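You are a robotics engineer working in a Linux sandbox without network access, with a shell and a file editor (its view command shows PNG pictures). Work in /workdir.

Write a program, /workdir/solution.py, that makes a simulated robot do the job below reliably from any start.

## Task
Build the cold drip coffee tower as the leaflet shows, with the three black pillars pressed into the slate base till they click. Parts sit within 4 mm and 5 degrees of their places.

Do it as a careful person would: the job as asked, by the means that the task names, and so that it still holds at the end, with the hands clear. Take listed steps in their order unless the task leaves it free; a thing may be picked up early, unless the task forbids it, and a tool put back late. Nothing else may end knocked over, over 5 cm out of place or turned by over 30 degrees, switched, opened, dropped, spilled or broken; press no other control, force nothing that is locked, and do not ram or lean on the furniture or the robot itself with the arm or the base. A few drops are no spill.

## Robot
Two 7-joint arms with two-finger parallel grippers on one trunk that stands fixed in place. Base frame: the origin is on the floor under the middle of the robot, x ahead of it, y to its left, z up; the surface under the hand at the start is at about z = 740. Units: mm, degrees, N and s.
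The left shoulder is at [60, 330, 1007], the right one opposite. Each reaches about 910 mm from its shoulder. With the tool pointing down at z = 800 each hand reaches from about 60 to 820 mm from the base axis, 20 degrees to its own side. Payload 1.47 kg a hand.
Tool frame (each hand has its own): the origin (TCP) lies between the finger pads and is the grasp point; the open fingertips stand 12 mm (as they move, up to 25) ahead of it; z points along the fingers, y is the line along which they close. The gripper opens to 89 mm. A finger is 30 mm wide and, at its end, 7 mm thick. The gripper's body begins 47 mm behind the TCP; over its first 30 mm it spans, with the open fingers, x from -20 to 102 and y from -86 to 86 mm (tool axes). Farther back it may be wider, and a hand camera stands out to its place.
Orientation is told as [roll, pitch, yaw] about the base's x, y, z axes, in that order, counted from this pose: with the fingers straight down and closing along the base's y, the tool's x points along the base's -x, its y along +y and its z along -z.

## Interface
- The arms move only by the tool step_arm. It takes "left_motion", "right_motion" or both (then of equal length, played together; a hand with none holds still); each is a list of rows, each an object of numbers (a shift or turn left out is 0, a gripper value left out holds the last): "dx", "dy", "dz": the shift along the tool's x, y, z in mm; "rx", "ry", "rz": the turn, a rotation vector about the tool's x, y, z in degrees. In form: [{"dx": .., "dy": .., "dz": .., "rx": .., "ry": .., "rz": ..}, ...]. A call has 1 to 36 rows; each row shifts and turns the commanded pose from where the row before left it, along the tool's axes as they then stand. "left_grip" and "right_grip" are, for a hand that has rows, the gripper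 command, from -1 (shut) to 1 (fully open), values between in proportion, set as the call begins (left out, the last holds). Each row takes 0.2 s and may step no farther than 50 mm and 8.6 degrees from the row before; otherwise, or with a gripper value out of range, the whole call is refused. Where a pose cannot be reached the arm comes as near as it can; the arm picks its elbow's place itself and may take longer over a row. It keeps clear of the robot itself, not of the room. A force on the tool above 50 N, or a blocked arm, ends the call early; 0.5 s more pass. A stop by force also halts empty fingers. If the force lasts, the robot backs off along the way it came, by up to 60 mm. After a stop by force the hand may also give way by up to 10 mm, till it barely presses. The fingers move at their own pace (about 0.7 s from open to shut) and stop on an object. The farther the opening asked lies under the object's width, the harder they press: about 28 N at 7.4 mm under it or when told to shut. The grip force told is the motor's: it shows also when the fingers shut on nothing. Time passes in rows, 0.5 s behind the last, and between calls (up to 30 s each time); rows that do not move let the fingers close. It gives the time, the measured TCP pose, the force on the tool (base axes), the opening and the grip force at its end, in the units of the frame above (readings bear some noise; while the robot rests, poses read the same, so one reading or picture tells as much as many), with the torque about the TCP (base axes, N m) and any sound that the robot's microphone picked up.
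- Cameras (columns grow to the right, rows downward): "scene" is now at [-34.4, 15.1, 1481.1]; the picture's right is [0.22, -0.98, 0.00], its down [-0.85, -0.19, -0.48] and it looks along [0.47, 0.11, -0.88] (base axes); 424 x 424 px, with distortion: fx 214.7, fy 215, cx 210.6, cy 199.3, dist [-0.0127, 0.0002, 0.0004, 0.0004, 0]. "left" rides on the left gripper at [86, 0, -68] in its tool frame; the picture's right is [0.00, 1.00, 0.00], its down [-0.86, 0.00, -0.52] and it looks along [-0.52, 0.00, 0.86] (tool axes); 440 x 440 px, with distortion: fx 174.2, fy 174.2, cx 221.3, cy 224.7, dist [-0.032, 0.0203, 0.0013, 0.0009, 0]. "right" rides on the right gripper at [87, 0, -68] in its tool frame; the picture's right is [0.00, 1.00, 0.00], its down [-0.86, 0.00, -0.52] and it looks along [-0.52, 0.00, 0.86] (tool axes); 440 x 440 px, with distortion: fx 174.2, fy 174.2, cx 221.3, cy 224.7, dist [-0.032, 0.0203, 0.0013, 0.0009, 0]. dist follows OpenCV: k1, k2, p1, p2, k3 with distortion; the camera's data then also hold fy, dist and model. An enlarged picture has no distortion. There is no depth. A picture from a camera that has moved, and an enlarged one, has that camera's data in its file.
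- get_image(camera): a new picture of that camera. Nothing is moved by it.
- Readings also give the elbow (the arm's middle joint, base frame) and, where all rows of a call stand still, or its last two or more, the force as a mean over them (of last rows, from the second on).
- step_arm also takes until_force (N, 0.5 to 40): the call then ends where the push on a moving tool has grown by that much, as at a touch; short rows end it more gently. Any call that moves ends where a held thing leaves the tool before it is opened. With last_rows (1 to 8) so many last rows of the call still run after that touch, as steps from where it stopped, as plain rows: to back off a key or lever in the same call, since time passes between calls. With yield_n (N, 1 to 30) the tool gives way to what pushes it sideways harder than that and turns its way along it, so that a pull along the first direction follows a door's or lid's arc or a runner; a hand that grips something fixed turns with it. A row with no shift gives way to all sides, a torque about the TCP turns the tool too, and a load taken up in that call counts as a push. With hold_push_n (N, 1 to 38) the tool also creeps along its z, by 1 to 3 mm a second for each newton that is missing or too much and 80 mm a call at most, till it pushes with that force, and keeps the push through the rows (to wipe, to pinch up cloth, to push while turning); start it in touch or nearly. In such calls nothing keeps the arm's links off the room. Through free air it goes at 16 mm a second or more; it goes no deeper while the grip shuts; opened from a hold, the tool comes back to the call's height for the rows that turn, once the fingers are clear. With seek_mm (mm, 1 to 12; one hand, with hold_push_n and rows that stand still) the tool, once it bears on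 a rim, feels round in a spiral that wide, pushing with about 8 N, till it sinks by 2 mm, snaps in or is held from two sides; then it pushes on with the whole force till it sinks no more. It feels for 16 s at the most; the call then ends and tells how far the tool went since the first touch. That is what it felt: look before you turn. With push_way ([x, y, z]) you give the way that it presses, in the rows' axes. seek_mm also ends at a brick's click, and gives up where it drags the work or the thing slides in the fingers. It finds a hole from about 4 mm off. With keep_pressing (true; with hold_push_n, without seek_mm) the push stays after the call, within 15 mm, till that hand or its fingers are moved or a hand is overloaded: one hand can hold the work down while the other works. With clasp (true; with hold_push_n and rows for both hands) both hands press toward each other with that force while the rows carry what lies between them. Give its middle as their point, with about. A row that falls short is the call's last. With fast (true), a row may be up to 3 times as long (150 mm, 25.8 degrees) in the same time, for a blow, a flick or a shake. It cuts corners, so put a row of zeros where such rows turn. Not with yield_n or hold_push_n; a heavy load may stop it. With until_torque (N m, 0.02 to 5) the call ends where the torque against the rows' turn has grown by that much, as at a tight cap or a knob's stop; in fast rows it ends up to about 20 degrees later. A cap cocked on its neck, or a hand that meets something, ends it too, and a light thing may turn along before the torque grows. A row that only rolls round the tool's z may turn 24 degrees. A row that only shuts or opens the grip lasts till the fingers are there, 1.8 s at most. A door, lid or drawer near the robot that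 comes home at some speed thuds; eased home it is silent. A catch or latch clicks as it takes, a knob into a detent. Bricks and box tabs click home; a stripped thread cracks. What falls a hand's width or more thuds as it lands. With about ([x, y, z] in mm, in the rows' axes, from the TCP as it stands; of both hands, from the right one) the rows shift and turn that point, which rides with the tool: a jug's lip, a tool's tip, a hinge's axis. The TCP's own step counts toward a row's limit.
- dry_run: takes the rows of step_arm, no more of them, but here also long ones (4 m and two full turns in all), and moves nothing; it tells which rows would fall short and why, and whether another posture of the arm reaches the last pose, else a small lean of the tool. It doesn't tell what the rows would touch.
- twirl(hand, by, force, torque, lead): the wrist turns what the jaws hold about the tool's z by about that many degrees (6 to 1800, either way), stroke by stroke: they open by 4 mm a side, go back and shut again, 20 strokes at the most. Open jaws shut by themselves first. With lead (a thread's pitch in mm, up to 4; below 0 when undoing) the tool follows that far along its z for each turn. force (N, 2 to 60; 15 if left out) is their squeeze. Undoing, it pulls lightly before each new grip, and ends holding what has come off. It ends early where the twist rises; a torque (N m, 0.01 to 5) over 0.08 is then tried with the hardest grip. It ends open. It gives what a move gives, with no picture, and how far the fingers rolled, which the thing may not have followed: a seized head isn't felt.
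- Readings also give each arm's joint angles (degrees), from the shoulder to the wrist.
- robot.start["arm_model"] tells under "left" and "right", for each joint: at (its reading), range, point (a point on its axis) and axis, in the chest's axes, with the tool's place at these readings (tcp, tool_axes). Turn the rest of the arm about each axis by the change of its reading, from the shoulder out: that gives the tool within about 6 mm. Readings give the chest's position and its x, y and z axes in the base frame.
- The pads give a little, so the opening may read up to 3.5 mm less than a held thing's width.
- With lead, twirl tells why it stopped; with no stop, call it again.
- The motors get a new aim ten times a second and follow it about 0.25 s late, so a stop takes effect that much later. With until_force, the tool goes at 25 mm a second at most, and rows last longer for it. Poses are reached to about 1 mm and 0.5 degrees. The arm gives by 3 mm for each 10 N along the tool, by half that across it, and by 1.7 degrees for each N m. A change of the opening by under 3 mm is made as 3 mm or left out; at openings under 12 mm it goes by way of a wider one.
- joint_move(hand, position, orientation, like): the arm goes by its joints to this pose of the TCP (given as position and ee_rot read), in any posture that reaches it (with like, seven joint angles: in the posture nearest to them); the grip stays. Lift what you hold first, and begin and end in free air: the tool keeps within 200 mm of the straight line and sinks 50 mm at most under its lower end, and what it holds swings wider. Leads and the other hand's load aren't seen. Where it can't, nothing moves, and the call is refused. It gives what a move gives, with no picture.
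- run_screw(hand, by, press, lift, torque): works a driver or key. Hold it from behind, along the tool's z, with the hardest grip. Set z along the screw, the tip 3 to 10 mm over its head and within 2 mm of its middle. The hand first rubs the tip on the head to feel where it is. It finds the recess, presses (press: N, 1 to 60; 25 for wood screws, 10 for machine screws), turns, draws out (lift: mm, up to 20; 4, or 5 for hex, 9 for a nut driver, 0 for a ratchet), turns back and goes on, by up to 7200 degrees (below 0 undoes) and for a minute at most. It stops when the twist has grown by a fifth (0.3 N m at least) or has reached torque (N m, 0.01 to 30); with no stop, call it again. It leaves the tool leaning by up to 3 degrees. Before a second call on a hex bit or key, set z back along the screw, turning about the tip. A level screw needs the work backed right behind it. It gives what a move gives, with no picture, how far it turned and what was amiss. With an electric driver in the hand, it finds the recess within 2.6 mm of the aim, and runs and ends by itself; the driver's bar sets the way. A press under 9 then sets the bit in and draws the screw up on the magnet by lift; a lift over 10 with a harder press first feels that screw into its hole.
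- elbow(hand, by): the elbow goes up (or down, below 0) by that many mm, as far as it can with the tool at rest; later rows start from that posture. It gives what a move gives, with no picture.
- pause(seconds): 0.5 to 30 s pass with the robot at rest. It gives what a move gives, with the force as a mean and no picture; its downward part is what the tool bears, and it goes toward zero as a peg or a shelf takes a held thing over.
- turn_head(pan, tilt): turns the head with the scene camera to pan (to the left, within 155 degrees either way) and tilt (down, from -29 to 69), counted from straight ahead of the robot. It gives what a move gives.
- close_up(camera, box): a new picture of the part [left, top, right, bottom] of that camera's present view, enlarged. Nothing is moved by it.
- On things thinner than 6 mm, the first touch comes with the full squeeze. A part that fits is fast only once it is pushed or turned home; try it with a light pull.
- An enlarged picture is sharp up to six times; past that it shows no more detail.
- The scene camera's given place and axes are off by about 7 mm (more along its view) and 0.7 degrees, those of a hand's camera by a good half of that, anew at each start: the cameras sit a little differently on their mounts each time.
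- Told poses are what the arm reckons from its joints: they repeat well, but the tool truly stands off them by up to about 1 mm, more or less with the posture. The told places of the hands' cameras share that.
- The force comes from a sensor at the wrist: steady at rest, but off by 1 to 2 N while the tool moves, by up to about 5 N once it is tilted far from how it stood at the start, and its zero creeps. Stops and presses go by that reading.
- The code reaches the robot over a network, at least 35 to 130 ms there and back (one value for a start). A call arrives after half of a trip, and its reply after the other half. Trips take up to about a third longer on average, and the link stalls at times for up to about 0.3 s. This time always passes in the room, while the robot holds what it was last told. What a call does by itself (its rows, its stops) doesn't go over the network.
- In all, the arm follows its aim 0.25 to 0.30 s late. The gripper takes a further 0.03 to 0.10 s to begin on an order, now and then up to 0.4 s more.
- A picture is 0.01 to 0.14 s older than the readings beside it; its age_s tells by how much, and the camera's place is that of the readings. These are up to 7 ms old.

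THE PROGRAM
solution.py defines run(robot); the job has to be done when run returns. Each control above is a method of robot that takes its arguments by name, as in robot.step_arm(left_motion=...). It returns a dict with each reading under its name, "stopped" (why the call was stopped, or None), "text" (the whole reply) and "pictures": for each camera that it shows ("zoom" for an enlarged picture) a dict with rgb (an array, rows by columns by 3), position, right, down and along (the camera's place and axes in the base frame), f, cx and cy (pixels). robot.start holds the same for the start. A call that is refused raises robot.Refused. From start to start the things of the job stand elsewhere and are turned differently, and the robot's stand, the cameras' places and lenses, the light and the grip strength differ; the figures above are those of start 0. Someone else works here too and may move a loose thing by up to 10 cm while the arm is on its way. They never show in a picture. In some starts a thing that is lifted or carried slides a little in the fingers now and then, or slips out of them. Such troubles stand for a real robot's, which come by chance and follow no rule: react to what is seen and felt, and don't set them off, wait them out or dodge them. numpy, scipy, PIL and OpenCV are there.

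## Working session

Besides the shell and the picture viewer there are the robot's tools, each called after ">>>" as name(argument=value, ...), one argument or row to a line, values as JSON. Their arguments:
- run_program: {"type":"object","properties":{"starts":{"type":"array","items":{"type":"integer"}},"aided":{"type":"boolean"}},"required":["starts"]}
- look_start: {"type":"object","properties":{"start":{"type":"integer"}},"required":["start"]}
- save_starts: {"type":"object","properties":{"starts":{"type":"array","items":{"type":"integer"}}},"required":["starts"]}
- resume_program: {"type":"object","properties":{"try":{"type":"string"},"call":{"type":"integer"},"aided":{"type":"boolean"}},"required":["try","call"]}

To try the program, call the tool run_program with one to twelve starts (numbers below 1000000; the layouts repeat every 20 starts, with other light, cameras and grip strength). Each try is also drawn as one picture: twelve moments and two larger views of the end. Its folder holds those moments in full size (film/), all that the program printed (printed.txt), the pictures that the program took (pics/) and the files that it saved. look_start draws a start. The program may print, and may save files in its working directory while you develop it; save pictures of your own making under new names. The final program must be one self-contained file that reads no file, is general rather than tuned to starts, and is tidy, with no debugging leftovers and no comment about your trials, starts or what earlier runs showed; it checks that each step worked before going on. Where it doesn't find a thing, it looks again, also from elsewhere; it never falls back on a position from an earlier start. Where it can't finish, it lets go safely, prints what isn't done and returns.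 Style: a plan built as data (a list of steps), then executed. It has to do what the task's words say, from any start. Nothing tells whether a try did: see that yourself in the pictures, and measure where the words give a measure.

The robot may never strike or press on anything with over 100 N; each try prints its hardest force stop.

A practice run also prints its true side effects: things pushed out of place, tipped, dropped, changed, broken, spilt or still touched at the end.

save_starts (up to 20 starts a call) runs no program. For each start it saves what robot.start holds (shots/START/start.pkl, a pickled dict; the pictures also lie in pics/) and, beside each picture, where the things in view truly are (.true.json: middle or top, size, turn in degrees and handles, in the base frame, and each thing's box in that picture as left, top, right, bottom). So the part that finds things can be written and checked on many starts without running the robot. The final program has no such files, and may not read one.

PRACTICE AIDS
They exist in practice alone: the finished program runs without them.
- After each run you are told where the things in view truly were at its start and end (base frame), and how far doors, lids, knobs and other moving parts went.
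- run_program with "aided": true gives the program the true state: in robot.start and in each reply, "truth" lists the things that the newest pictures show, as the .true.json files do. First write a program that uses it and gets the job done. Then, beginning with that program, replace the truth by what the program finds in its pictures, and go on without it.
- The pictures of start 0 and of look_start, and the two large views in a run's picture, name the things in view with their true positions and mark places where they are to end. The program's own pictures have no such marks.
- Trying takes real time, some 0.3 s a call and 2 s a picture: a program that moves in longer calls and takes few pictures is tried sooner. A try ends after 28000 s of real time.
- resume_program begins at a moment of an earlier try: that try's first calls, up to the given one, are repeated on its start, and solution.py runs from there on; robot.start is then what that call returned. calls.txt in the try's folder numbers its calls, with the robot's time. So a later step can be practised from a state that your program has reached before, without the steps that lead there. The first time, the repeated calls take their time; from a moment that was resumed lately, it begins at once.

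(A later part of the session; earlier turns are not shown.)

```bash
cd /workdir && cat src/a_head.py src/b_shapes.py
```

```text
"""Builds the cold drip coffee tower with two arms. Lengths are in mm, angles in degrees, forces in N."""
from dataclasses import dataclass
from functools import cached_property, lru_cache
from itertools import product

import cv2
import numpy as np
from scipy.ndimage import map_coordinates
from scipy.spatial.transform import Rotation


class Failure(Exception):
    """Something did not work out; the step it belongs to may be tried again."""


# ---------------------------------------------------------------- poses (4 x 4 matrices)

def shift(x=0.0, y=0.0, z=0.0):
    pose = np.eye(4)
    pose[:3, 3] = x, y, z
    return pose


def turn(x=0.0, y=0.0, z=0.0):
    """The pose that turns by a rotation vector."""
    pose = np.eye(4)
    pose[:3, :3] = Rotation.from_rotvec([x, y, z], degrees=True).as_matrix()
    return pose


def inverse(pose):
    return np.linalg.inv(pose)


def apply(pose, points):
    """The points as one pose, or each of a stack of poses, carries them."""
    points = np.asarray(points, float)
    origin = pose[..., :3, 3] if points.ndim == 1 else pose[..., None, :3, 3]
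    return points @ np.swapaxes(pose[..., :3, :3], -1, -2) + origin


def rotation_vector(pose):
    return Rotation.from_matrix(pose[..., :3, :3]).as_rotvec(degrees=True)


def length(vectors):
    return np.linalg.norm(vectors, axis=-1)


def unit(vectors):
    return vectors / np.maximum(length(vectors)[..., None], 1e-9)


def distance(a, b):
    return float(length(a[:3, 3] - b[:3, 3]))


def bearing(vectors):
    return np.degrees(np.arctan2(vectors[..., 1], vectors[..., 0]))


def wrapped(angle):
    return (angle + 180) % 360 - 180


def tilt(pose):
    return np.degrees(np.arccos(np.clip(pose[..., 2, 2], -1, 1)))


def upright(pose):
    """The pose with its place and yaw, but without its tilt."""
    return shift(*pose[:3, 3]) @ turn(z=bearing(pose[:3, 0]))


def blend(a, b, share):
    """The pose at a share of the straight way from a to b."""
    pose = a @ turn(*rotation_vector(inverse(a) @ b) * share)
    pose[:3, 3] = a[:3, 3] + (b[:3, 3] - a[:3, 3]) * share
    return pose


FINGERS_DOWN = turn(y=180)


def tool_turn(heading, lean):
    """Fingers down with the camera on the side of the heading, then leant so that they point that way."""
    return turn(z=heading + 180) @ turn(y=lean) @ FINGERS_DOWN
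# ---------------------------------------------------------------- what the things are like

TABLE = 740.0


@dataclass(frozen=True)
class Solid:
    """An upright prism with round corners; without straight sides it is a cylinder."""
    low: float
    high: float
    radius: float
    colour: str = ""
    straight: tuple = (0.0, 0.0)
    centre: tuple = (0.0, 0.0)

    def side_distance(self, points):
        """How far the points lie outside of the outline, seen from above."""
        over = np.abs(points[..., :2] - self.centre) - self.straight
        return length(np.maximum(over, 0)) + np.minimum(over.max(-1), 0) - self.radius

    def outline(self, z, count):
        """Points all round at a height, with the outline's direction at each."""
        angles = np.linspace(0, 2 * np.pi, 1441)
        outward = np.stack([np.cos(angles + 1e-6), np.sin(angles + 1e-6)], 1)
        ring = self.centre + np.sign(outward) * self.straight + self.radius * outward
        along = np.r_[0, np.cumsum(length(np.diff(ring, axis=0)))]
        at = (np.arange(count) + 0.5) / count * along[-1]
        points, ahead = (np.stack([np.interp(s, along, ring[:, 0]), np.interp(s, along, ring[:, 1]),
                                   np.full(count, float(z))], 1) for s in (at, at + 0.01))
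        return points, unit(ahead - points)


def block(x, y, z, colour="", radius=0.0):
    """The solid that spans three ranges."""
    return Solid(*z, radius, colour, ((x[1] - x[0]) / 2 - radius, (y[1] - y[0]) / 2 - radius),
                 (sum(x) / 2, sum(y) / 2))


@dataclass(frozen=True)
class Kind:
    name: str
    solids: tuple
    holes: tuple = ()
    width: float = 0.0
    grip: tuple = (0.0, 0.0, 0.0)
    room: float = 24.0
    foot: float = 0.0

    @property
    def round(self):
        return not any(any(solid.straight) for solid in self.solids)

    @property
    def height(self):
        return max(solid.high for solid in self.solids)

    @property
    def radius(self):
        return max(solid.radius + length(np.abs(solid.centre) + solid.straight) for solid in self.solids)


PILLAR_SPOTS = ((-62.0, -22.0), (62.0, -22.0), (0.0, 56.0))

BASE = Kind("slate base", (block((-85, 85), (-65.5, 79.5), (0, 24), "slate", 2), Solid(24, 30, 34, "brass")),
            tuple(Solid(12, 24, 6, "black", centre=spot) for spot in PILLAR_SPOTS))
DECK = Kind("walnut deck", (block((-77, 77), (-40, 71), (0, 10), "walnut", 8),),
            (Solid(0, 10, 20.7), *(Solid(0, 10, 6, centre=spot) for spot in PILLAR_SPOTS)),
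            width=50, grip=(0, 46, 1), room=16)
BLACK_PILLAR = Kind("black pillar", (Solid(0, 12, 5, "brass"), Solid(12, 107, 9, "black"), Solid(107, 130, 5, "brass")),
                    width=18, grip=(0, 0, 72))
BRASS_PILLAR = Kind("brass pillar", (Solid(0, 85, 9, "brass"), Solid(85, 99, 5, "brass")),
                    width=18, grip=(0, 0, 52))
BEAKER = Kind("glass beaker", (Solid(0, 68, 29, "glass"),), width=58, grip=(0, 0, 44), room=20)
CUP = Kind("grounds cup", (Solid(0, 22, 20, "glass"), Solid(22, 27, 27, "brass"), Solid(27, 67, 24, "glass")),
           width=48, grip=(0, 0, 44), room=20)
SCREEN = Kind("drip screen", (Solid(0, 3, 20.5, "white"), Solid(3, 26, 5.5, "white")), width=11, grip=(0, 0, 16))
TANK = Kind("water tank", (Solid(0, 25, 6, "brass"), Solid(25, 34, 20, "brass"), Solid(34, 96, 30, "blue")),
            width=60, grip=(0, 0, 70), room=20, foot=25)
LID = Kind("tank lid", (Solid(0, 5, 27, "walnut"), Solid(5, 11, 30, "walnut"), Solid(11, 31, 7.5, "brass")),
           width=15, grip=(0, 0, 17))

BOARD = block((-160, 160), (-125, 125), (0, 8), "bamboo", 12)
PEG_BOARD = Kind("bamboo peg board", (BOARD, block((-24, 150), (-118, -50), (8, 46), "bamboo")))
RACK_BOARD = Kind("bamboo rack board", (BOARD,))
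LEAFLET = Kind("leaflet", tuple(block((15 * n, 400), (-500, 500), (0, 30 * n + 30)) for n in range(9)))
TABLE_TOP = Kind("table", (block((0, 2000), (-2000, 2000), (-30, 0)),))


@dataclass(eq=False)
class Thing:
    kind: Kind
    pose: np.ndarray

    def point(self, z):
        return apply(self.pose, (0, 0, z))

    def skin(self):
        """Points on the thing's edges, in its own frame."""
        return np.vstack([solid.outline(z, 48 if any(solid.straight) else 12)[0] for solid in self.kind.solids
                          for z in np.linspace(solid.low, solid.high, 2 + int(solid.high - solid.low) // 20)])

    def shadows(self):
        """Upright prisms that cover the thing from above, each with the pose of its frame."""
        for solid in self.kind.solids:
            if any(solid.straight):
                top = apply(self.pose, solid.outline(solid.high, 16)[0])[:, 2].max()
                frame = upright(self.pose)
                yield frame, Solid(0, top - frame[2, 3], solid.radius, "", solid.straight, solid.centre)
            else:
                a, b = self.point(solid.low), self.point(solid.high)
                top = abs(b - a)[2] / 2 + solid.radius * length(self.pose[:2, 2])
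                yield (shift(*(a + b) / 2) @ turn(z=bearing(b - a)),
                       Solid(0, top, solid.radius, "", (length((b - a)[:2]) / 2, 0)))


def gaps(points, things, within):
    """For each prism near the points: how far they are beside it, and how far above it."""
    flat = points.reshape(-1, 3)
    low, high = flat.min(0), flat.max(0)
    for thing in things:
        for frame, solid in thing.shadows():
            if solid.side_distance(apply(inverse(frame), (low + high) / 2)) < length((high - low)[:2]) / 2 + within:
                local = apply(inverse(frame), flat).reshape(points.shape)
                yield solid.side_distance(local), local[..., 2] - solid.high


def clearance(points, things, most=100.0):
    """The least room round each set of points as it comes straight down to where it is."""
    least = np.full(len(points), most)
    for beside, above in gaps(points, things, most):
        least = np.minimum(least, np.maximum(beside, above).min(-1))
    return least


def lift_needed(points, things, margin):
    """How far each set of points has to rise to pass over the things."""
    lift = np.zeros(len(points))
    for beside, above in gaps(points, things, margin):
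        lift = np.maximum(lift, np.where(beside < margin, margin - above, 0).max(-1))
    return lift


# ---------------------------------------------------------------- what the hand is like

def fingertip(opening):
    """How far the fingertips stand ahead of the TCP."""
    return float(np.sqrt(55 ** 2 - max(opening / 2 - 9, 0) ** 2) - 30)


@lru_cache
def hand_blocks(opening):
    tip, inner = fingertip(opening), opening / 2
    finger = [((-15, 15), (inner, inner + 7), (tip - 42, tip)),
              ((-8, 8), (inner, inner + 13), (tip - 45, tip - 9)),
              ((-16, 16), (inner, inner + 24), (tip - 58, tip - 34)),
              ((-16, 16), (inner, inner + 48), (tip - 90, tip - 56))]
    mirrored = [(x, (-y[1], -y[0]), z) for x, y, z in finger]
    body = [((-22, 22), (-48, 48), (-80, -47)), ((-37, 37), (-52, 52), (-150, -75)),
            ((-58, -30), (-20, 20), (-120, -80)), ((30, 104), (-25, 25), (-110, -52)),
            ((-48, 48), (-48, 48), (-200, -140))]
    return tuple(block(*spans) for spans in finger + mirrored + body)


@lru_cache
def hand_skin(opening):
    """Points on the hand's edges and front faces, in the tool's frame."""
    points = []
    for solid in hand_blocks(opening):
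        spacing = 7 if solid.high > -25 else 14
        spans = [(c - s, c + s) for c, s in zip(solid.centre, solid.straight)] + [(solid.low, solid.high)]
        grid = np.array(list(product(*(np.linspace(a, b, 2 + int((b - a) / spacing)) for a, b in spans))))
        on_face = np.isclose(grid[..., None], spans).any(-1)
        points.append(grid[(on_face.sum(1) > 1) | np.isclose(grid[:, 2], solid.high)])
    return np.vstack(points)


def grasp_pose(kind, spin, lean):
    """The tool's pose in a part's frame. A leaning hand takes the part near its fingers' lower corner."""
    toward_corner = max(0.0, 15 - 4 / np.sin(np.radians(max(abs(lean), 1)))) * np.sign(lean)
    return shift(*kind.grip) @ tool_turn(spin, lean) @ shift(toward_corner, 0, -fingertip(kind.width))
```

```bash
cd /workdir && cat src/c_arm.py src/d_view.py src/g_plan.py
```

```text
# ---------------------------------------------------------------- an arm

class Arm:
    """One arm: its readings, a model of its joints, and its moves. `aim` is the pose that it was last told."""

    def __init__(self, robot, side):
        self.robot, self.side = robot, side
        model, chest = robot.start["arm_model"][side], np.array(robot.start["chest position"])
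        self.model_joints, self.limits = np.array(model["at"]), np.array(model["range"])
        self.pivots, self.axes = np.array(model["point"]) + chest, unit(np.array(model["axis"]))
        self.model_pose = shift(*(model["tcp"] + chest))
        self.model_pose[:3, :3] = Rotation.from_matrix(np.transpose(model["tool_axes"])).as_matrix()
        self.shoulder = self.pivots[0]
        self.read(robot.start)
        self.aim = self.pose
        self.load = self.hold = None

    def read(self, reply):
        def value(name):
            return np.array(reply[f"{self.side}_{name}"], float)

        self.pose = shift(*value("position"))
        self.pose[:3, :3] = Rotation.from_euler("xyz", value("ee_rot"), degrees=True).as_matrix() @ FINGERS_DOWN[:3, :3]
        self.joints, self.opening = value("joint angles"), float(value("opening"))
        self.force, self.torque = value("ft_force"), value("wrist_torque")
        return reply

    def forward(self, joints):
        """The tool's poses, and the joints' pivots and axes, for a stack of joint angles."""
        carried = np.tile(np.eye(4), (len(joints), 1, 1))
        pivots, axes = [], []
        for pivot, axis, angles in zip(self.pivots, self.axes, (joints - self.model_joints).T):
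            pivots.append(apply(carried, pivot))
            axes.append(carried[:, :3, :3] @ axis)
            carried[:, :3, :3] = carried[:, :3, :3] @ Rotation.from_rotvec(np.outer(angles, axis), True).as_matrix()
            carried[:, :3, 3] = pivots[-1] - carried[:, :3, :3] @ pivot
        return carried @ self.model_pose, np.stack(pivots, 1), np.stack(axes, 1)

    def postures(self, poses):
        """Joint angles with the elbow up for a stack of poses, the joints' pivots, and how awkward each posture is."""
        joints = np.tile([0.0, 20, 0, 90, 0, 90, 0], (len(poses), 1))
        joints[:, 0] = bearing(poses[:, :3, 3] - self.shoulder) * self.axes[0, 2]
        joints[:, 6] = self.twist(poses) * -np.sign(self.axes[6] @ self.model_pose[:3, 2])
        free = [0, 1, 3, 4, 5, 6]
        for _ in range(25):
            reached, pivots, axes = self.forward(joints)
            error = np.hstack([(poses[:, :3, 3] - reached[:, :3, 3]) / 300,
                               np.radians(rotation_vector(poses @ inverse(reached)))])
            effect = np.concatenate([np.cross(axes, reached[:, None, :3, 3] - pivots) / 300, axes], 2)[:, free]
            change = np.linalg.solve(effect @ effect.swapaxes(1, 2) + 1e-3 * np.eye(6), effect @ error[..., None])
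            joints[:, free] += np.clip(np.degrees(change[..., 0]), -15, 15)
        spare = np.minimum(joints - self.limits[:, 0], self.limits[:, 1] - joints).min(1)
        stretch = length(pivots[:, 5] - self.shoulder)
        strain = (np.maximum(stretch - 590, 0) / 20) ** 2 + (np.maximum(40 - spare, 0) / 15) ** 2
        strain += (np.maximum(40 - joints[:, 5], 0) / 12) ** 2 + (joints[:, 4] / 45) ** 2
        strain[(length(error) > 0.003) | (spare < 2) | (stretch > 640)] = np.inf
        return joints, pivots, strain

    def twist(self, poses):
        """How far the camera's side of the hand is turned from pointing away from the shoulder."""
        return wrapped(bearing(poses[..., :3, 0]) - bearing(poses[..., :3, 3] - self.shoulder))

    def straight_way(self, goal):
        """Poses from the aim to the goal; the hand turns the way round that its last joint allows."""
        start = self.aim
        outward = bearing(np.array([start, goal])[:, :3, 3] - self.shoulder)
        yaw = self.twist(goal) - self.twist(start) + outward[1] - outward[0]
        unturned = shift(*goal[:3, 3]) @ turn(z=-yaw) @ shift(*-goal[:3, 3]) @ goal
        way = []
        for share in np.linspace(0, 1, 2 + int(distance(start, goal) / 15 + abs(yaw) / 6)):
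            pose = blend(start, unturned, share)
            pose[:3, :3] = turn(z=yaw * share)[:3, :3] @ pose[:3, :3]
            way.append(pose)
        return np.array(way)

    def rows(self, poses, pace):
        """Rows from the aim through the poses, none longer than the pace."""
        poses = [self.aim, *poses]
        rows_to = np.cumsum([0] + [max(distance(a, b) / pace, length(rotation_vector(inverse(a) @ b)) / min(pace, 8), 1e-6)
                                   for a, b in zip(poses, poses[1:])])
        places = np.interp(np.linspace(0, rows_to[-1], int(rows_to[-1]) + 2), rows_to, np.arange(len(poses)))
        legs = np.minimum(places.astype(int), len(poses) - 2)
        way = [blend(poses[leg], poses[leg + 1], place - leg) for leg, place in zip(legs, places)]
        steps = [inverse(a) @ b for a, b in zip(way, way[1:])]
        return [dict(zip(("dx", "dy", "dz", "rx", "ry", "rz"), map(float, (*step[:3, 3], *rotation_vector(step)))))
                for step in steps]

    def move(self, *poses, pace=30.0, **options):
        """Goes through the poses. The reply tells whether the move was stopped."""
        rows = self.rows(poses, pace) + [{"dz": 0.0}]
        for part in np.array_split(rows, -(-len(rows) // 36)):
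            reply = self.read(self.robot.step_arm(**{f"{self.side}_motion": list(part)}, **options))
            if reply["stopped"] or "out of reach" in reply["text"]:
                self.aim = self.pose
                return reply
        self.aim = poses[-1]
        return reply

    def go(self, *poses, pace=30.0, **options):
        """A move through free air."""
        reply = self.move(*poses, pace=pace, **options)
        if reply["stopped"] or distance(self.pose, poses[-1]) > 6:
            raise Failure(f"the {self.side} arm did not get through ({reply['stopped'] or 'out of reach'})")

    def correction(self, wanted, gain=1.0):
        """The aim that makes up for how far the tool stands off the wanted pose."""
        return self.aim @ blend(np.eye(4), inverse(self.pose) @ wanted, gain)

    def settle(self, wanted, point):
        """Brings a point that rides with the tool over its wanted place, as nearly as the arm's coarse steps allow."""
        for _ in range(3):
            error = (apply(wanted, point) - apply(self.pose, point))[:2]
            if length(error) < 0.6:
                return
            self.move(shift(*0.8 * error) @ self.aim, pace=4)

    def feel(self):
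        """The force and the torque on the tool at rest."""
        self.read(self.robot.pause(seconds=1))
        return np.array([self.force, 1000 * self.torque])

    def grip(self, opening):
        command = float(np.clip(opening / 44.5 - 1, -1, 1))
        self.read(self.robot.step_arm(**{f"{self.side}_motion": [{"dz": 0.0}], f"{self.side}_grip": command}))

    def swing_to(self, pose):
        """Goes by the joints to the elbow-up posture of a pose in free air."""
        turned = Rotation.from_matrix((pose @ FINGERS_DOWN)[:3, :3]).as_euler("xyz", degrees=True)
        self.read(self.robot.joint_move(hand=self.side, position=pose[:3, 3].tolist(), orientation=turned.tolist(),
                                        like=self.postures(pose[None])[0][0].tolist()))
        self.aim = pose

    def skin(self, opening=None):
        """Points on the hand and on what it holds, in the tool's frame."""
        points = hand_skin(round(self.opening if opening is None else opening))
        return np.vstack([points, apply(self.hold, self.load.skin())]) if self.load else points
# ---------------------------------------------------------------- pictures

def camera_pose(picture):
    """The camera's told pose: x to the right of the picture, y down it, z along the view."""
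    pose = shift(*picture["position"])
    axes = np.transpose([picture["right"], picture["down"], picture["along"]])
    pose[:3, :3] = Rotation.from_matrix(axes).as_matrix()
    return pose


class Camera:
    """A hand's camera. `error` is how it truly sits against where it is told to be."""

    def __init__(self, robot, arm):
        self.robot, self.arm = robot, arm
        self.lens = robot.start["pictures"][arm.side]
        self.mount = inverse(arm.pose) @ camera_pose(self.lens)
        self.error = np.eye(4)

    def wide(self):
        return View(self, self.robot.get_image(camera=self.arm.side)["pictures"][self.arm.side])

    def close(self, points):
        """An enlarged picture that holds the points."""
        local = apply(inverse(self.arm.pose @ self.mount @ self.error), points)
        pixels = local[:, :2] / np.maximum(local[:, 2:], 20) * self.lens["f"] + (self.lens["cx"], self.lens["cy"])
        size = len(self.lens["rgb"])
        pixels = np.clip(pixels, 0, size)
        half = float(np.clip(np.ptp(pixels, axis=0).max() / 2 + 8, size / 10, size / 2))
        u, v = np.clip((pixels.min(0) + pixels.max(0)) / 2, half, size - half).tolist()
        reply = self.robot.close_up(camera=self.arm.side, box=[u - half, v - half, u + half, v + half])
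        return View(self, reply["pictures"]["zoom"])


class View:
    """A picture with all that is needed to say where a point shows in it."""

    def __init__(self, camera, picture):
        self.camera, self.picture = camera, picture
        self.told, self.opening = camera_pose(picture), camera.arm.opening
        self.tool = self.told @ inverse(camera.mount)
# ---------------------------------------------------------------- the plan, in the leaflet's order

@dataclass(frozen=True)
class Step:
    """A part goes `depth` deep into its `seat`, which is given in the frame of the parts that it goes `onto`."""
    name: str
    kind: Kind
    onto: tuple
    seat: tuple
    depth: float
    click: bool = False


BLACK_PILLARS = ("first black pillar", "second black pillar", "third black pillar")
BRASS_PILLARS = ("first brass pillar", "second brass pillar", "third brass pillar")

PLAN = [
    Step("beaker", BEAKER, ("base",), (0, 0, 24), 6),
    *[Step(name, BLACK_PILLAR, ("base",), (*spot, 12), 12, click=True) for name, spot in zip(BLACK_PILLARS, PILLAR_SPOTS)],
    Step("lower deck", DECK, BLACK_PILLARS, (0, 0, 107), 23),
    Step("grounds cup", CUP, ("lower deck",), (0, 0, -12), 22),
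    Step("drip screen", SCREEN, ("grounds cup",), (0, 0, 51), 16),
    *[Step(name, BRASS_PILLAR, (below,), (0, 0, 117), 13) for name, below in zip(BRASS_PILLARS, BLACK_PILLARS)],
    Step("upper deck", DECK, BRASS_PILLARS, (0, 0, 85), 14),
    Step("water tank", TANK, ("upper deck",), (0, 0, -24), 9),
    Step("lid", LID, ("water tank",), (0, 0, 91), 5),
]


def run(robot):
    builder = Builder(robot)
    builder.look_round()
    for step in PLAN:
        builder.carry_out(step)
    for arm in builder.arms:
        builder.park(arm)
```

```bash
cd /workdir && cat src/f_build.py tmp/dev_log.py tmp/dev_oracle.py
```

```text
# ---------------------------------------------------------------- building

MARGIN = 18.0
LEANS = (0, 12, 22, 32, 42)


def raised(pose, by):
    return shift(z=by) @ pose


class Builder:
    def __init__(self, robot):
        self.arms = [Arm(robot, "left"), Arm(robot, "right")]
        self.sight = Sight(robot, self.arms)
        self.tower = {}

    # -- getting about

    def obstacles(self, *left_out):
        return [thing for thing in self.sight.things if thing not in left_out]

    def above(self, arm, pose):
        """The lowest pose over this one at which the hand and its load are clear of everything."""
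        return raised(pose, lift_needed(apply(pose[None], arm.skin()), self.obstacles(arm.load), MARGIN)[0])

    def travel(self, arm, goal):
        """Goes over whatever lies between, and ends as near over the goal as is clear."""
        goal = self.above(arm, goal)
        way = arm.straight_way(goal)
        heights = way[:, 2, 3] + lift_needed(apply(way, arm.skin()), self.obstacles(arm.load), MARGIN)
        index = np.arange(len(way))
        slopes = np.linspace(-16, 16, 33)[:, None, None]
        way[:, 2, 3] = (heights + slopes * (index[:, None] - index)).max(2).min(0)
        if distance(way[0], arm.aim) > 3:
            arm.go(way[0], pace=15)
        arm.go(*way[1:], pace=22 if arm.load else 30)
        if distance(way[-1], goal) > 3:
            arm.go(goal, pace=15)

    def outward_pose(self, arm, place, lean):
        return shift(*place) @ tool_turn(bearing(place - arm.shoulder), lean)

    def park(self, arm):
        """Takes an arm out of the other's way, over the near outer corner of the board on its side."""
        side = np.sign(arm.shoulder[1])
        place = self.sight.boards[arm.side].point(340) + (-140, side * 130, 0)
        pose = self.outward_pose(arm, place, 5)
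        if distance(arm.aim, pose) > 5:
            self.travel(arm, pose)
            self.tidy_posture(arm)

    def tidy_posture(self, arm):
        if abs(arm.joints[2]) > 12:
            arm.swing_to(arm.aim)

    def take_over(self, arm):
        for other in self.arms:
            if other is not arm:
                self.park(other)

    # -- looking round

    def look_round(self):
        for arm in self.arms:
            arm.go(raised(arm.aim, max(TABLE + 370 - arm.aim[2, 3], 1)))
        for arm in self.arms[::-1]:
            arm.swing_to(self.outward_pose(arm, arm.shoulder * (1, 1, 0) + (400, 0, TABLE + 370), 25))
        self.sight.find_boards()
        for arm in self.arms:
            self.park(arm)
        for arm in self.arms[::-1]:
            self.take_over(arm)
            board = self.sight.boards[arm.side]
            views = []
            for twist, away in ((0, 440), (70 * np.sign(-arm.shoulder[1]), 400)):
                self.stand_off(arm, board.point(30), away, twist)
                views.append(self.sight.cameras[arm].close(apply(board.pose, Solid(0, 0, 30, "", (160, 125)).outline(60, 24)[0])))
            self.sight.find_parts(board, views)
            self.calibrate(arm)

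    def stand_off(self, arm, point, away, twist, sideways=0.0):
        """Takes the hand to where its camera has the point in the free part of its picture."""
        mount = self.sight.cameras[arm].mount
        seen_at = apply(mount, away * unit(np.array([0, -0.25, 1])))
        heading = bearing(point - arm.shoulder)
        poses = np.array([shift(*point) @ tool_turn(heading, lean) @ turn(z=twist) @ shift(*-seen_at)
                          for lean in range(0, 50, 5)])
        poses[:, 2, 3] += lift_needed(apply(poses, arm.skin()), self.obstacles(arm.load), MARGIN)
        rays = unit(point - apply(poses, mount[:3, 3]))
        costs = arm.postures(poses)[2] + 25 * length(rays[:, :2]) ** 2
        if np.isinf(costs.min()):
            raise Failure(f"the {arm.side} camera cannot get a view from there")
        self.travel(arm, poses[costs.argmin()])

    def calibrate(self, arm):
        views = []
        for twist, away in ((100, 260), (0, 330), (0, 200), (-100, 260)):
            base = self.sight.base
            self.stand_off(arm, base.point(24), away, twist * np.sign(-arm.shoulder[1]))
            views.append(self.sight.cameras[arm].close(apply(base.pose, base.skin())))
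        self.sight.calibrate(views)
        self.tower["base"] = self.sight.base

    # -- choosing a grasp

    def seat(self, step):
        """The pose that the step's part is to have, from the parts that carry it."""
        points = np.array([apply(self.tower[name].pose, step.seat) for name in step.onto])
        if len(points) == 1:
            return shift(*points[0])
        spots = np.array(PILLAR_SPOTS) @ (1, 1j)
        found = points[:, :2] @ (1, 1j)
        yaw = np.angle(np.vdot(spots - spots.mean(), found - found.mean()), deg=True)
        return shift(*points.mean(0)) @ turn(z=yaw) @ shift(-spots.mean().real, -spots.mean().imag)

    def costs(self, arm, thing, poses, grasps, left_out=()):
        """How awkward it is to have the hand at the part, and to come down to it, for each pose and grasp."""
        tools = poses @ grasps
        points = apply(tools, hand_skin(round(thing.kind.width + thing.kind.room)))
        room = clearance(points, self.obstacles(thing, *left_out), 20)
        hovers = tools.copy()
        both = np.concatenate([points, apply(tools @ inverse(grasps), thing.skin())], 1)
        hovers[:, 2, 3] += np.maximum(lift_needed(both, self.obstacles(thing), MARGIN), 60)
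        strain = np.maximum(arm.postures(tools)[2], arm.postures(hovers)[2])
        return np.where((room > 1) & (tools[:, 2, 2] < -0.6), strain + ((20 - room) / 5) ** 2, np.inf)

    def seat_options(self, arm, step, thing, grasp):
        """The ways that the part may be turned in its seat, and their costs."""
        spins = range(0, 360, 10) if thing.kind.round else (0,)
        turns = np.array([turn(z=spin) for spin in spins])
        return turns, self.costs(arm, thing, self.seat(step) @ turns, grasp, [self.tower[name] for name in step.onto])

    def choose(self, step, things):
        """The part, arm and grasp with which the step is easiest."""
        options = []
        for thing in things:
            kind = thing.kind
            for arm in sorted(self.arms, key=lambda arm: length(arm.shoulder[:2] - thing.pose[:2, 3]) * 0 + abs(arm.shoulder[1] + 130 - thing.pose[1, 3])):
                found = []
                for lean in LEANS:
                    for spins in [range(0, 360, 10)] if kind.round else [(0,), (180,)]:
                        grasps = np.array([grasp_pose(kind, spin, lean) for spin in spins])
                        taking = self.costs(arm, thing, thing.pose, grasps)
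                        grasp = grasps[taking.argmin()]
                        cost = taking.min() + self.seat_options(arm, step, thing, grasp)[1].min() + (lean / 16) ** 2
                        if np.isfinite(cost):
                            found.append((cost, thing, arm, grasp))
                options += found
                if found:
                    break
        if not options:
            raise Failure(f"no hand can bring the {step.name} to its place")
        return min(options, key=lambda option: option[0])[1:]

    # -- taking and placing

    def take(self, arm, thing, grasp):
        kind = thing.kind
        if abs(arm.opening - kind.width - kind.room) > 2:
            arm.grip(kind.width + kind.room)
        self.travel(arm, raised(thing.pose @ grasp, 50))
        expected = thing.pose
        self.sight.spot(arm, thing)
        if distance(thing.pose, expected) > 10:
            raise Failure(f"the {kind.name} has been moved")
        tool = thing.pose @ grasp
        arm.go(raised(tool, arm.aim[2, 3] - tool[2, 3]), pace=8)
        arm.go(tool, pace=5, until_force=6)
        arm.settle(tool, (0, 0, 15))
        hold = inverse(arm.pose) @ tool
        arm.grip(0)
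        if abs(arm.opening - kind.width) > 4:
            raise Failure(f"the fingers missed the {kind.name}")
        arm.load, arm.hold = thing, shift(hold[0, 3], 0, hold[2, 3]) @ inverse(grasp)
        arm.go(raised(arm.aim, 28), pace=4)

    def put(self, arm, step):
        thing = arm.load
        carriers = [self.tower[name] for name in step.onto]
        turns, costs = self.seat_options(arm, step, thing, inverse(arm.hold))
        spin = turns[costs.argmin()]

        def seated():
            return self.seat(step) @ spin @ inverse(arm.hold)

        aside = shift(*-50 * unit(seated()[:3, 0] * (1, 1, 0)))
        self.travel(arm, aside @ raised(seated(), step.depth + 30))
        self.sight.measure(arm, carriers)
        self.sight.measure_load(arm)
        self.travel(arm, seated())
        self.insert(arm, step, seated())
        if step.click:
            self.press(arm, step, seated())
        thing.pose = arm.pose @ arm.hold
        self.let_go(arm)

    def insert(self, arm, step, seated):
        """Lowers the load into its seat. Each touch on a rim narrows down where the seat can be."""
        foot = apply(arm.hold, (0, 0, arm.load.kind.foot))
        offsets = np.array(list(product(np.linspace(-5, 5, 41), repeat=2)))
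        belief = np.exp(-(length(offsets) / 1.6) ** 2 / 2)
        fitting = length(offsets[:, None] - offsets) < 0.9
        for _ in range(14):
            over = shift(*offsets[(fitting @ belief).argmax()], step.depth + 3) @ seated
            arm.go(over, pace=5, until_force=6)
            arm.settle(over, foot)
            free = arm.feel()
            if self.lower(arm, step, seated):
                return
            force, torque = arm.feel() - free
            touched = (apply(arm.pose, foot) - apply(seated, foot))[:2]
            lever = arm.pose[:3, :3] @ foot
            bearing_point = np.cross((0, 0, 1), torque - np.cross(lever, force))[:2] / max(force[2], 1)
            log('   rim: gap', round(arm.pose[2, 3] - seated[2, 3], 1), 'at', touched.round(1), 'F', force.round(1), 'p', bearing_point.round())
            belief *= np.where(length(offsets - touched) < 0.9, 0.15, 1)
            arm.go(raised(arm.aim, over[2, 3] - arm.aim[2, 3]), pace=4)
        raise Failure(f"the {step.name} does not go into its place")

    def lower(self, arm, step, seated):
        """Goes down till the load bears, and leans on it. Tells whether it has gone in."""
        def gap():
            return arm.pose[2, 3] - seated[2, 3]

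        enough = step.depth - 2.5 if step.click else 1.6
        while True:
            arm.move(raised(arm.aim, -gap() - 3), pace=1.2, until_force=3.5)
            touch = gap()
            if touch < enough:
                return True
            arm.move(raised(arm.aim, -3), pace=1.5)
            if gap() < enough:
                return True
            if gap() > touch - 1.5:
                return False

    def press(self, arm, step, seated):
        """Presses the load down till it clicks; the arm bends under the force, so it is kept upright by feedback."""
        def level_with_tool():
            return raised(seated, arm.pose[2, 3] - seated[2, 3])

        seated = shift(*(apply(arm.pose, arm.hold[:3, 3]) - apply(seated, arm.hold[:3, 3]))[:2] * 0.7) @ seated
        for _ in range(22):
            if "snap" in arm.move(raised(arm.correction(level_with_tool(), 0.7), -2), pace=6)["text"]:
                arm.move(raised(arm.correction(level_with_tool(), 0.7), -1.5), pace=6)
                arm.move(raised(level_with_tool(), -1), pace=6)
                return
        raise Failure(f"the {step.name} did not click")

    def let_go(self, arm):
        kind = arm.load.kind
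        arm.grip(kind.width + kind.room)
        arm.load = arm.hold = None
        arm.go(self.above(arm, raised(arm.aim, 30)), pace=6)

    def recover(self, arm):
        """After a failure: backs off upward, and looks for the load if it has left the fingers."""
        lost = arm.load
        if lost and abs(arm.opening - lost.kind.width) < 4:
            lost = None
        elif lost:
            lost.pose = arm.pose @ arm.hold
            arm.load = arm.hold = None
        if not arm.load and arm.opening < 40:
            arm.grip(arm.opening + 24)
        arm.move(self.above(arm, raised(arm.aim, 30)), pace=6)
        if lost:
            self.sight.search(arm, lost)

    def carry_out(self, step):
        things = [thing for thing in self.sight.things if thing.kind is step.kind and thing not in self.tower.values()]
        arm = None
        for attempt in range(4):
            try:
                if not (arm and arm.load):
                    thing, arm, grasp = self.choose(step, things)
                    things = [thing]
                    self.take_over(arm)
                    if len(step.onto) > 1 and not attempt:
                        carriers = [self.tower[name] for name in step.onto]
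                        self.stand_off(arm, np.mean([each.point(each.kind.height) for each in carriers], 0), 210, 0)
                        self.sight.measure(arm, carriers)
                    self.take(arm, thing, grasp)
                self.put(arm, step)
                self.sight.measure(arm, [thing])
                self.tower[step.name] = thing
                return
            except Failure:
                if arm is None:
                    raise
                self.recover(arm)
        raise Failure(f"the {step.name} is not in its place")
# ---- dev: logging wrapper
import pickle, time, traceback
LOGF = open('log.txt', 'w')
def log(*a):
    print(*a, file=LOGF, flush=True)
KINDS = {k.name: k for k in (BASE, DECK, BLACK_PILLAR, BRASS_PILLAR, BEAKER, CUP, SCREEN, TANK, LID, PEG_BOARD, RACK_BOARD)}
class Spy:
    def __init__(s, robot):
        s.r = robot; s.start = robot.start; s.Refused = robot.Refused; s.n = 0; s.truth = robot.start.get('truth'); s.clock = 0; s.calls=[]
    def __getattr__(s, name):
        def call(**kw):
            r = getattr(s.r, name)(**kw); s.n += 1; s.clock = r.get('clock', s.clock)
            if r.get('truth'): s.truth = r['truth']
            s.calls.append((s.n, name, {k: v for k, v in r.items() if k not in ('pictures', 'text')}))
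            h = 'left' if 'left_motion' in kw or kw.get('hand') == 'left' or kw.get('camera') == 'left' else 'right'
            extra = [l for l in r['text'].split('\n') if not l.startswith(('left_', 'right_', 'clock', 'chest', 'head', 'left j', 'right j'))]
            if name in ('get_image', 'close_up'): log(f'  #{s.n} {s.clock} {name} {h}')
            elif name == 'dry_run': log(f'  #{s.n}', extra)
            else:
                o = {k: (round(v,2) if isinstance(v,float) else v) for k, v in kw.items() if not k.endswith('motion') and k not in ('like', 'position', 'orientation', 'hand')}
                log(f'  #{s.n} {s.clock} {h[0]} n{len(kw.get(h + "_motion", []))}', o or '', r[h + '_position'], r[h + '_ee_rot'], 'F', r[h + '_ft_force'], 'M', r[h + '_wrist_torque'], 'op', r[h + '_opening'], 'J', np.round(r[h + '_joint angles']).astype(int).tolist(), ' '.join(extra)[:200])
            return r
        return call
def truth_pose(t):
    k = KINDS[t['name']]; c = np.array(t['centre'], float)
    yaw = t['yaw'] + (90 if 'board' in t['name'] else 0)
    P = shift(*c) @ turn(y=-t['tilt'] if t['tilt'] > 8 else 0) @ turn(z=yaw)
    return P @ shift(0, -{'slate base': 7, 'walnut deck': 15.5}.get(t['name'], 0), -t['size'][2] / 2)
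SHOTS = []
def keep(tag, view, things=(), **kw):
    arm = view.camera.arm
    SHOTS.append(dict(tag=tag, side=arm.side, pic=view.picture, tool=view.tool, opening=view.opening, truth=SPY.truth, n=SPY.n,
                      world=[(t.kind.name, t.pose) for t in SIGHT.things], which=[SIGHT.things.index(t) for t in things],
                      load=SIGHT.things.index(arm.load) if arm.load else None, hold=arm.hold, **kw))
_run = run
def run(robot):
    global SPY
    SPY = Spy(robot)
    t0 = time.process_time()
    try: _run(SPY)
    except Exception: log(traceback.format_exc()); print(traceback.format_exc()[-600:])
    finally:
        pickle.dump(dict(shots=SHOTS, calls=SPY.calls, start={k: v for k, v in robot.start.items()}), open('data.pkl', 'wb'))
        print('calls', SPY.n, 'clock', SPY.clock, 'cpu', round(time.process_time() - t0), 'pics', len(SHOTS))
def _trace(cls, name):
    f = getattr(cls, name)
    def g(self, *a, **k):
        log(name.upper(), *[getattr(x, 'name', None) or getattr(getattr(x, 'kind', None), 'name', None) or getattr(x, 'side', '') for x in a])
        try: return f(self, *a, **k)
        except Failure as e: log('FAILURE in', name, e); raise
    setattr(cls, name, g)
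for _n in ('carry_out', 'take', 'put', 'insert', 'press', 'let_go', 'park', 'calibrate', 'recover'): _trace(Builder, _n)
# ---- dev: truth instead of sight
class Sight:
    def __init__(s, robot, arms):
        global SIGHT
        SIGHT = s
        s.robot, s.arms = robot, arms
        s.cameras = {a: Camera(robot, a) for a in arms}
        s.things = [Thing(TABLE_TOP, shift(z=TABLE))]; s.boards = {}
    def add(s, truth):
        for t in truth:
            if t['name'] not in KINDS: continue
            P = truth_pose(t)
            if not any(x.kind.name == t['name'] and distance(x.pose, P) < 30 for x in s.things): s.things.append(Thing(KINDS[t['name']], P))
    def find_boards(s):
        s.add(s.robot.start['truth'])
        for a in s.arms:
            v = s.cameras[a].wide(); s.add(SPY.truth); keep('boards', v)
        one = lambda k: [t for t in s.things if t.kind is k][0]
        s.boards = dict(left=one(RACK_BOARD), right=one(PEG_BOARD)); s.base = one(BASE)
        c = (s.boards['left'].point(0) + s.boards['right'].point(0)) / 2
        s.things.append(Thing(LEAFLET, shift(c[0] + 175, c[1], TABLE)))
    def find_parts(s, board, views):
        s.add(SPY.truth)
        for v in views: keep('parts', v)
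    def calibrate(s, views):
        for v in views: keep('calib', v, [s.base])
    def true(s, kind, near):
        c = [(distance(truth_pose(t), near), truth_pose(t), t) for t in SPY.truth if t['name'] == kind.name]
        return min(c, key=lambda x: x[0]) if c else (0, near, None)
    def spot(s, arm, thing):
        s.measure(arm, [thing], 'spot')
    def measure(s, arm, things, tag='measure'):
        v = s.cameras[arm].close(np.vstack([apply(t.pose, t.skin()) for t in things])); keep(tag, v, things)
        if tag == 'spot' and 2 < s.true(things[0].kind, things[0].pose)[0] or s.true(things[0].kind, things[0].pose)[2] is None:
            keep('wide', s.cameras[arm].wide(), things)
        for t in things:
            d, P, rec = s.true(t.kind, t.pose)
            if d > 105: continue
            if t.kind.round and (not rec or rec['tilt'] <= 8): P = shift(*P[:3, 3]) @ turn(z=bearing(t.pose[:3, 0]))
            log('   truth', t.kind.name, 'moved', (P - t.pose)[:3, 3].round(1), rec and (rec['centre'], rec['yaw'], rec['tilt'], rec['foot_top_z']))
            if d > 1.2 or not t.kind.round: t.pose = P
    def measure_load(s, arm):
        t = arm.load; E = arm.pose @ arm.hold
        v = s.cameras[arm].close(apply(E, t.skin())); keep('load', v, [t])
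        d, P, rec = s.true(t.kind, E)
        e = (P @ shift(z=t.kind.height / 2) - E @ shift(z=t.kind.height / 2))[:3, 3]
        log('   load', t.kind.name, 'off', e.round(1), 'in tool', (arm.pose[:3, :3].T @ e).round(1), rec and rec['tilt'])
        if length(e) > 1.3: arm.hold = inverse(arm.pose) @ shift(*e) @ E
    def search(s, arm, thing):
        keep('lost', s.cameras[arm].wide(), [thing])
        s.robot.get_image(camera='scene')
        others = [t for t in s.things if t is not thing and t.kind is thing.kind]
        c = [t for t in SPY.truth if t['name'] == thing.kind.name and all(distance(truth_pose(t), o.pose) > 8 for o in others)]
        log('   search', c)
        if not c or c[0]['tilt'] > 30: raise Failure('lying')
        thing.pose = truth_pose(c[0])
        keep('lost', s.cameras[arm].close(apply(thing.pose, thing.skin()) * 1.0), [thing])
```

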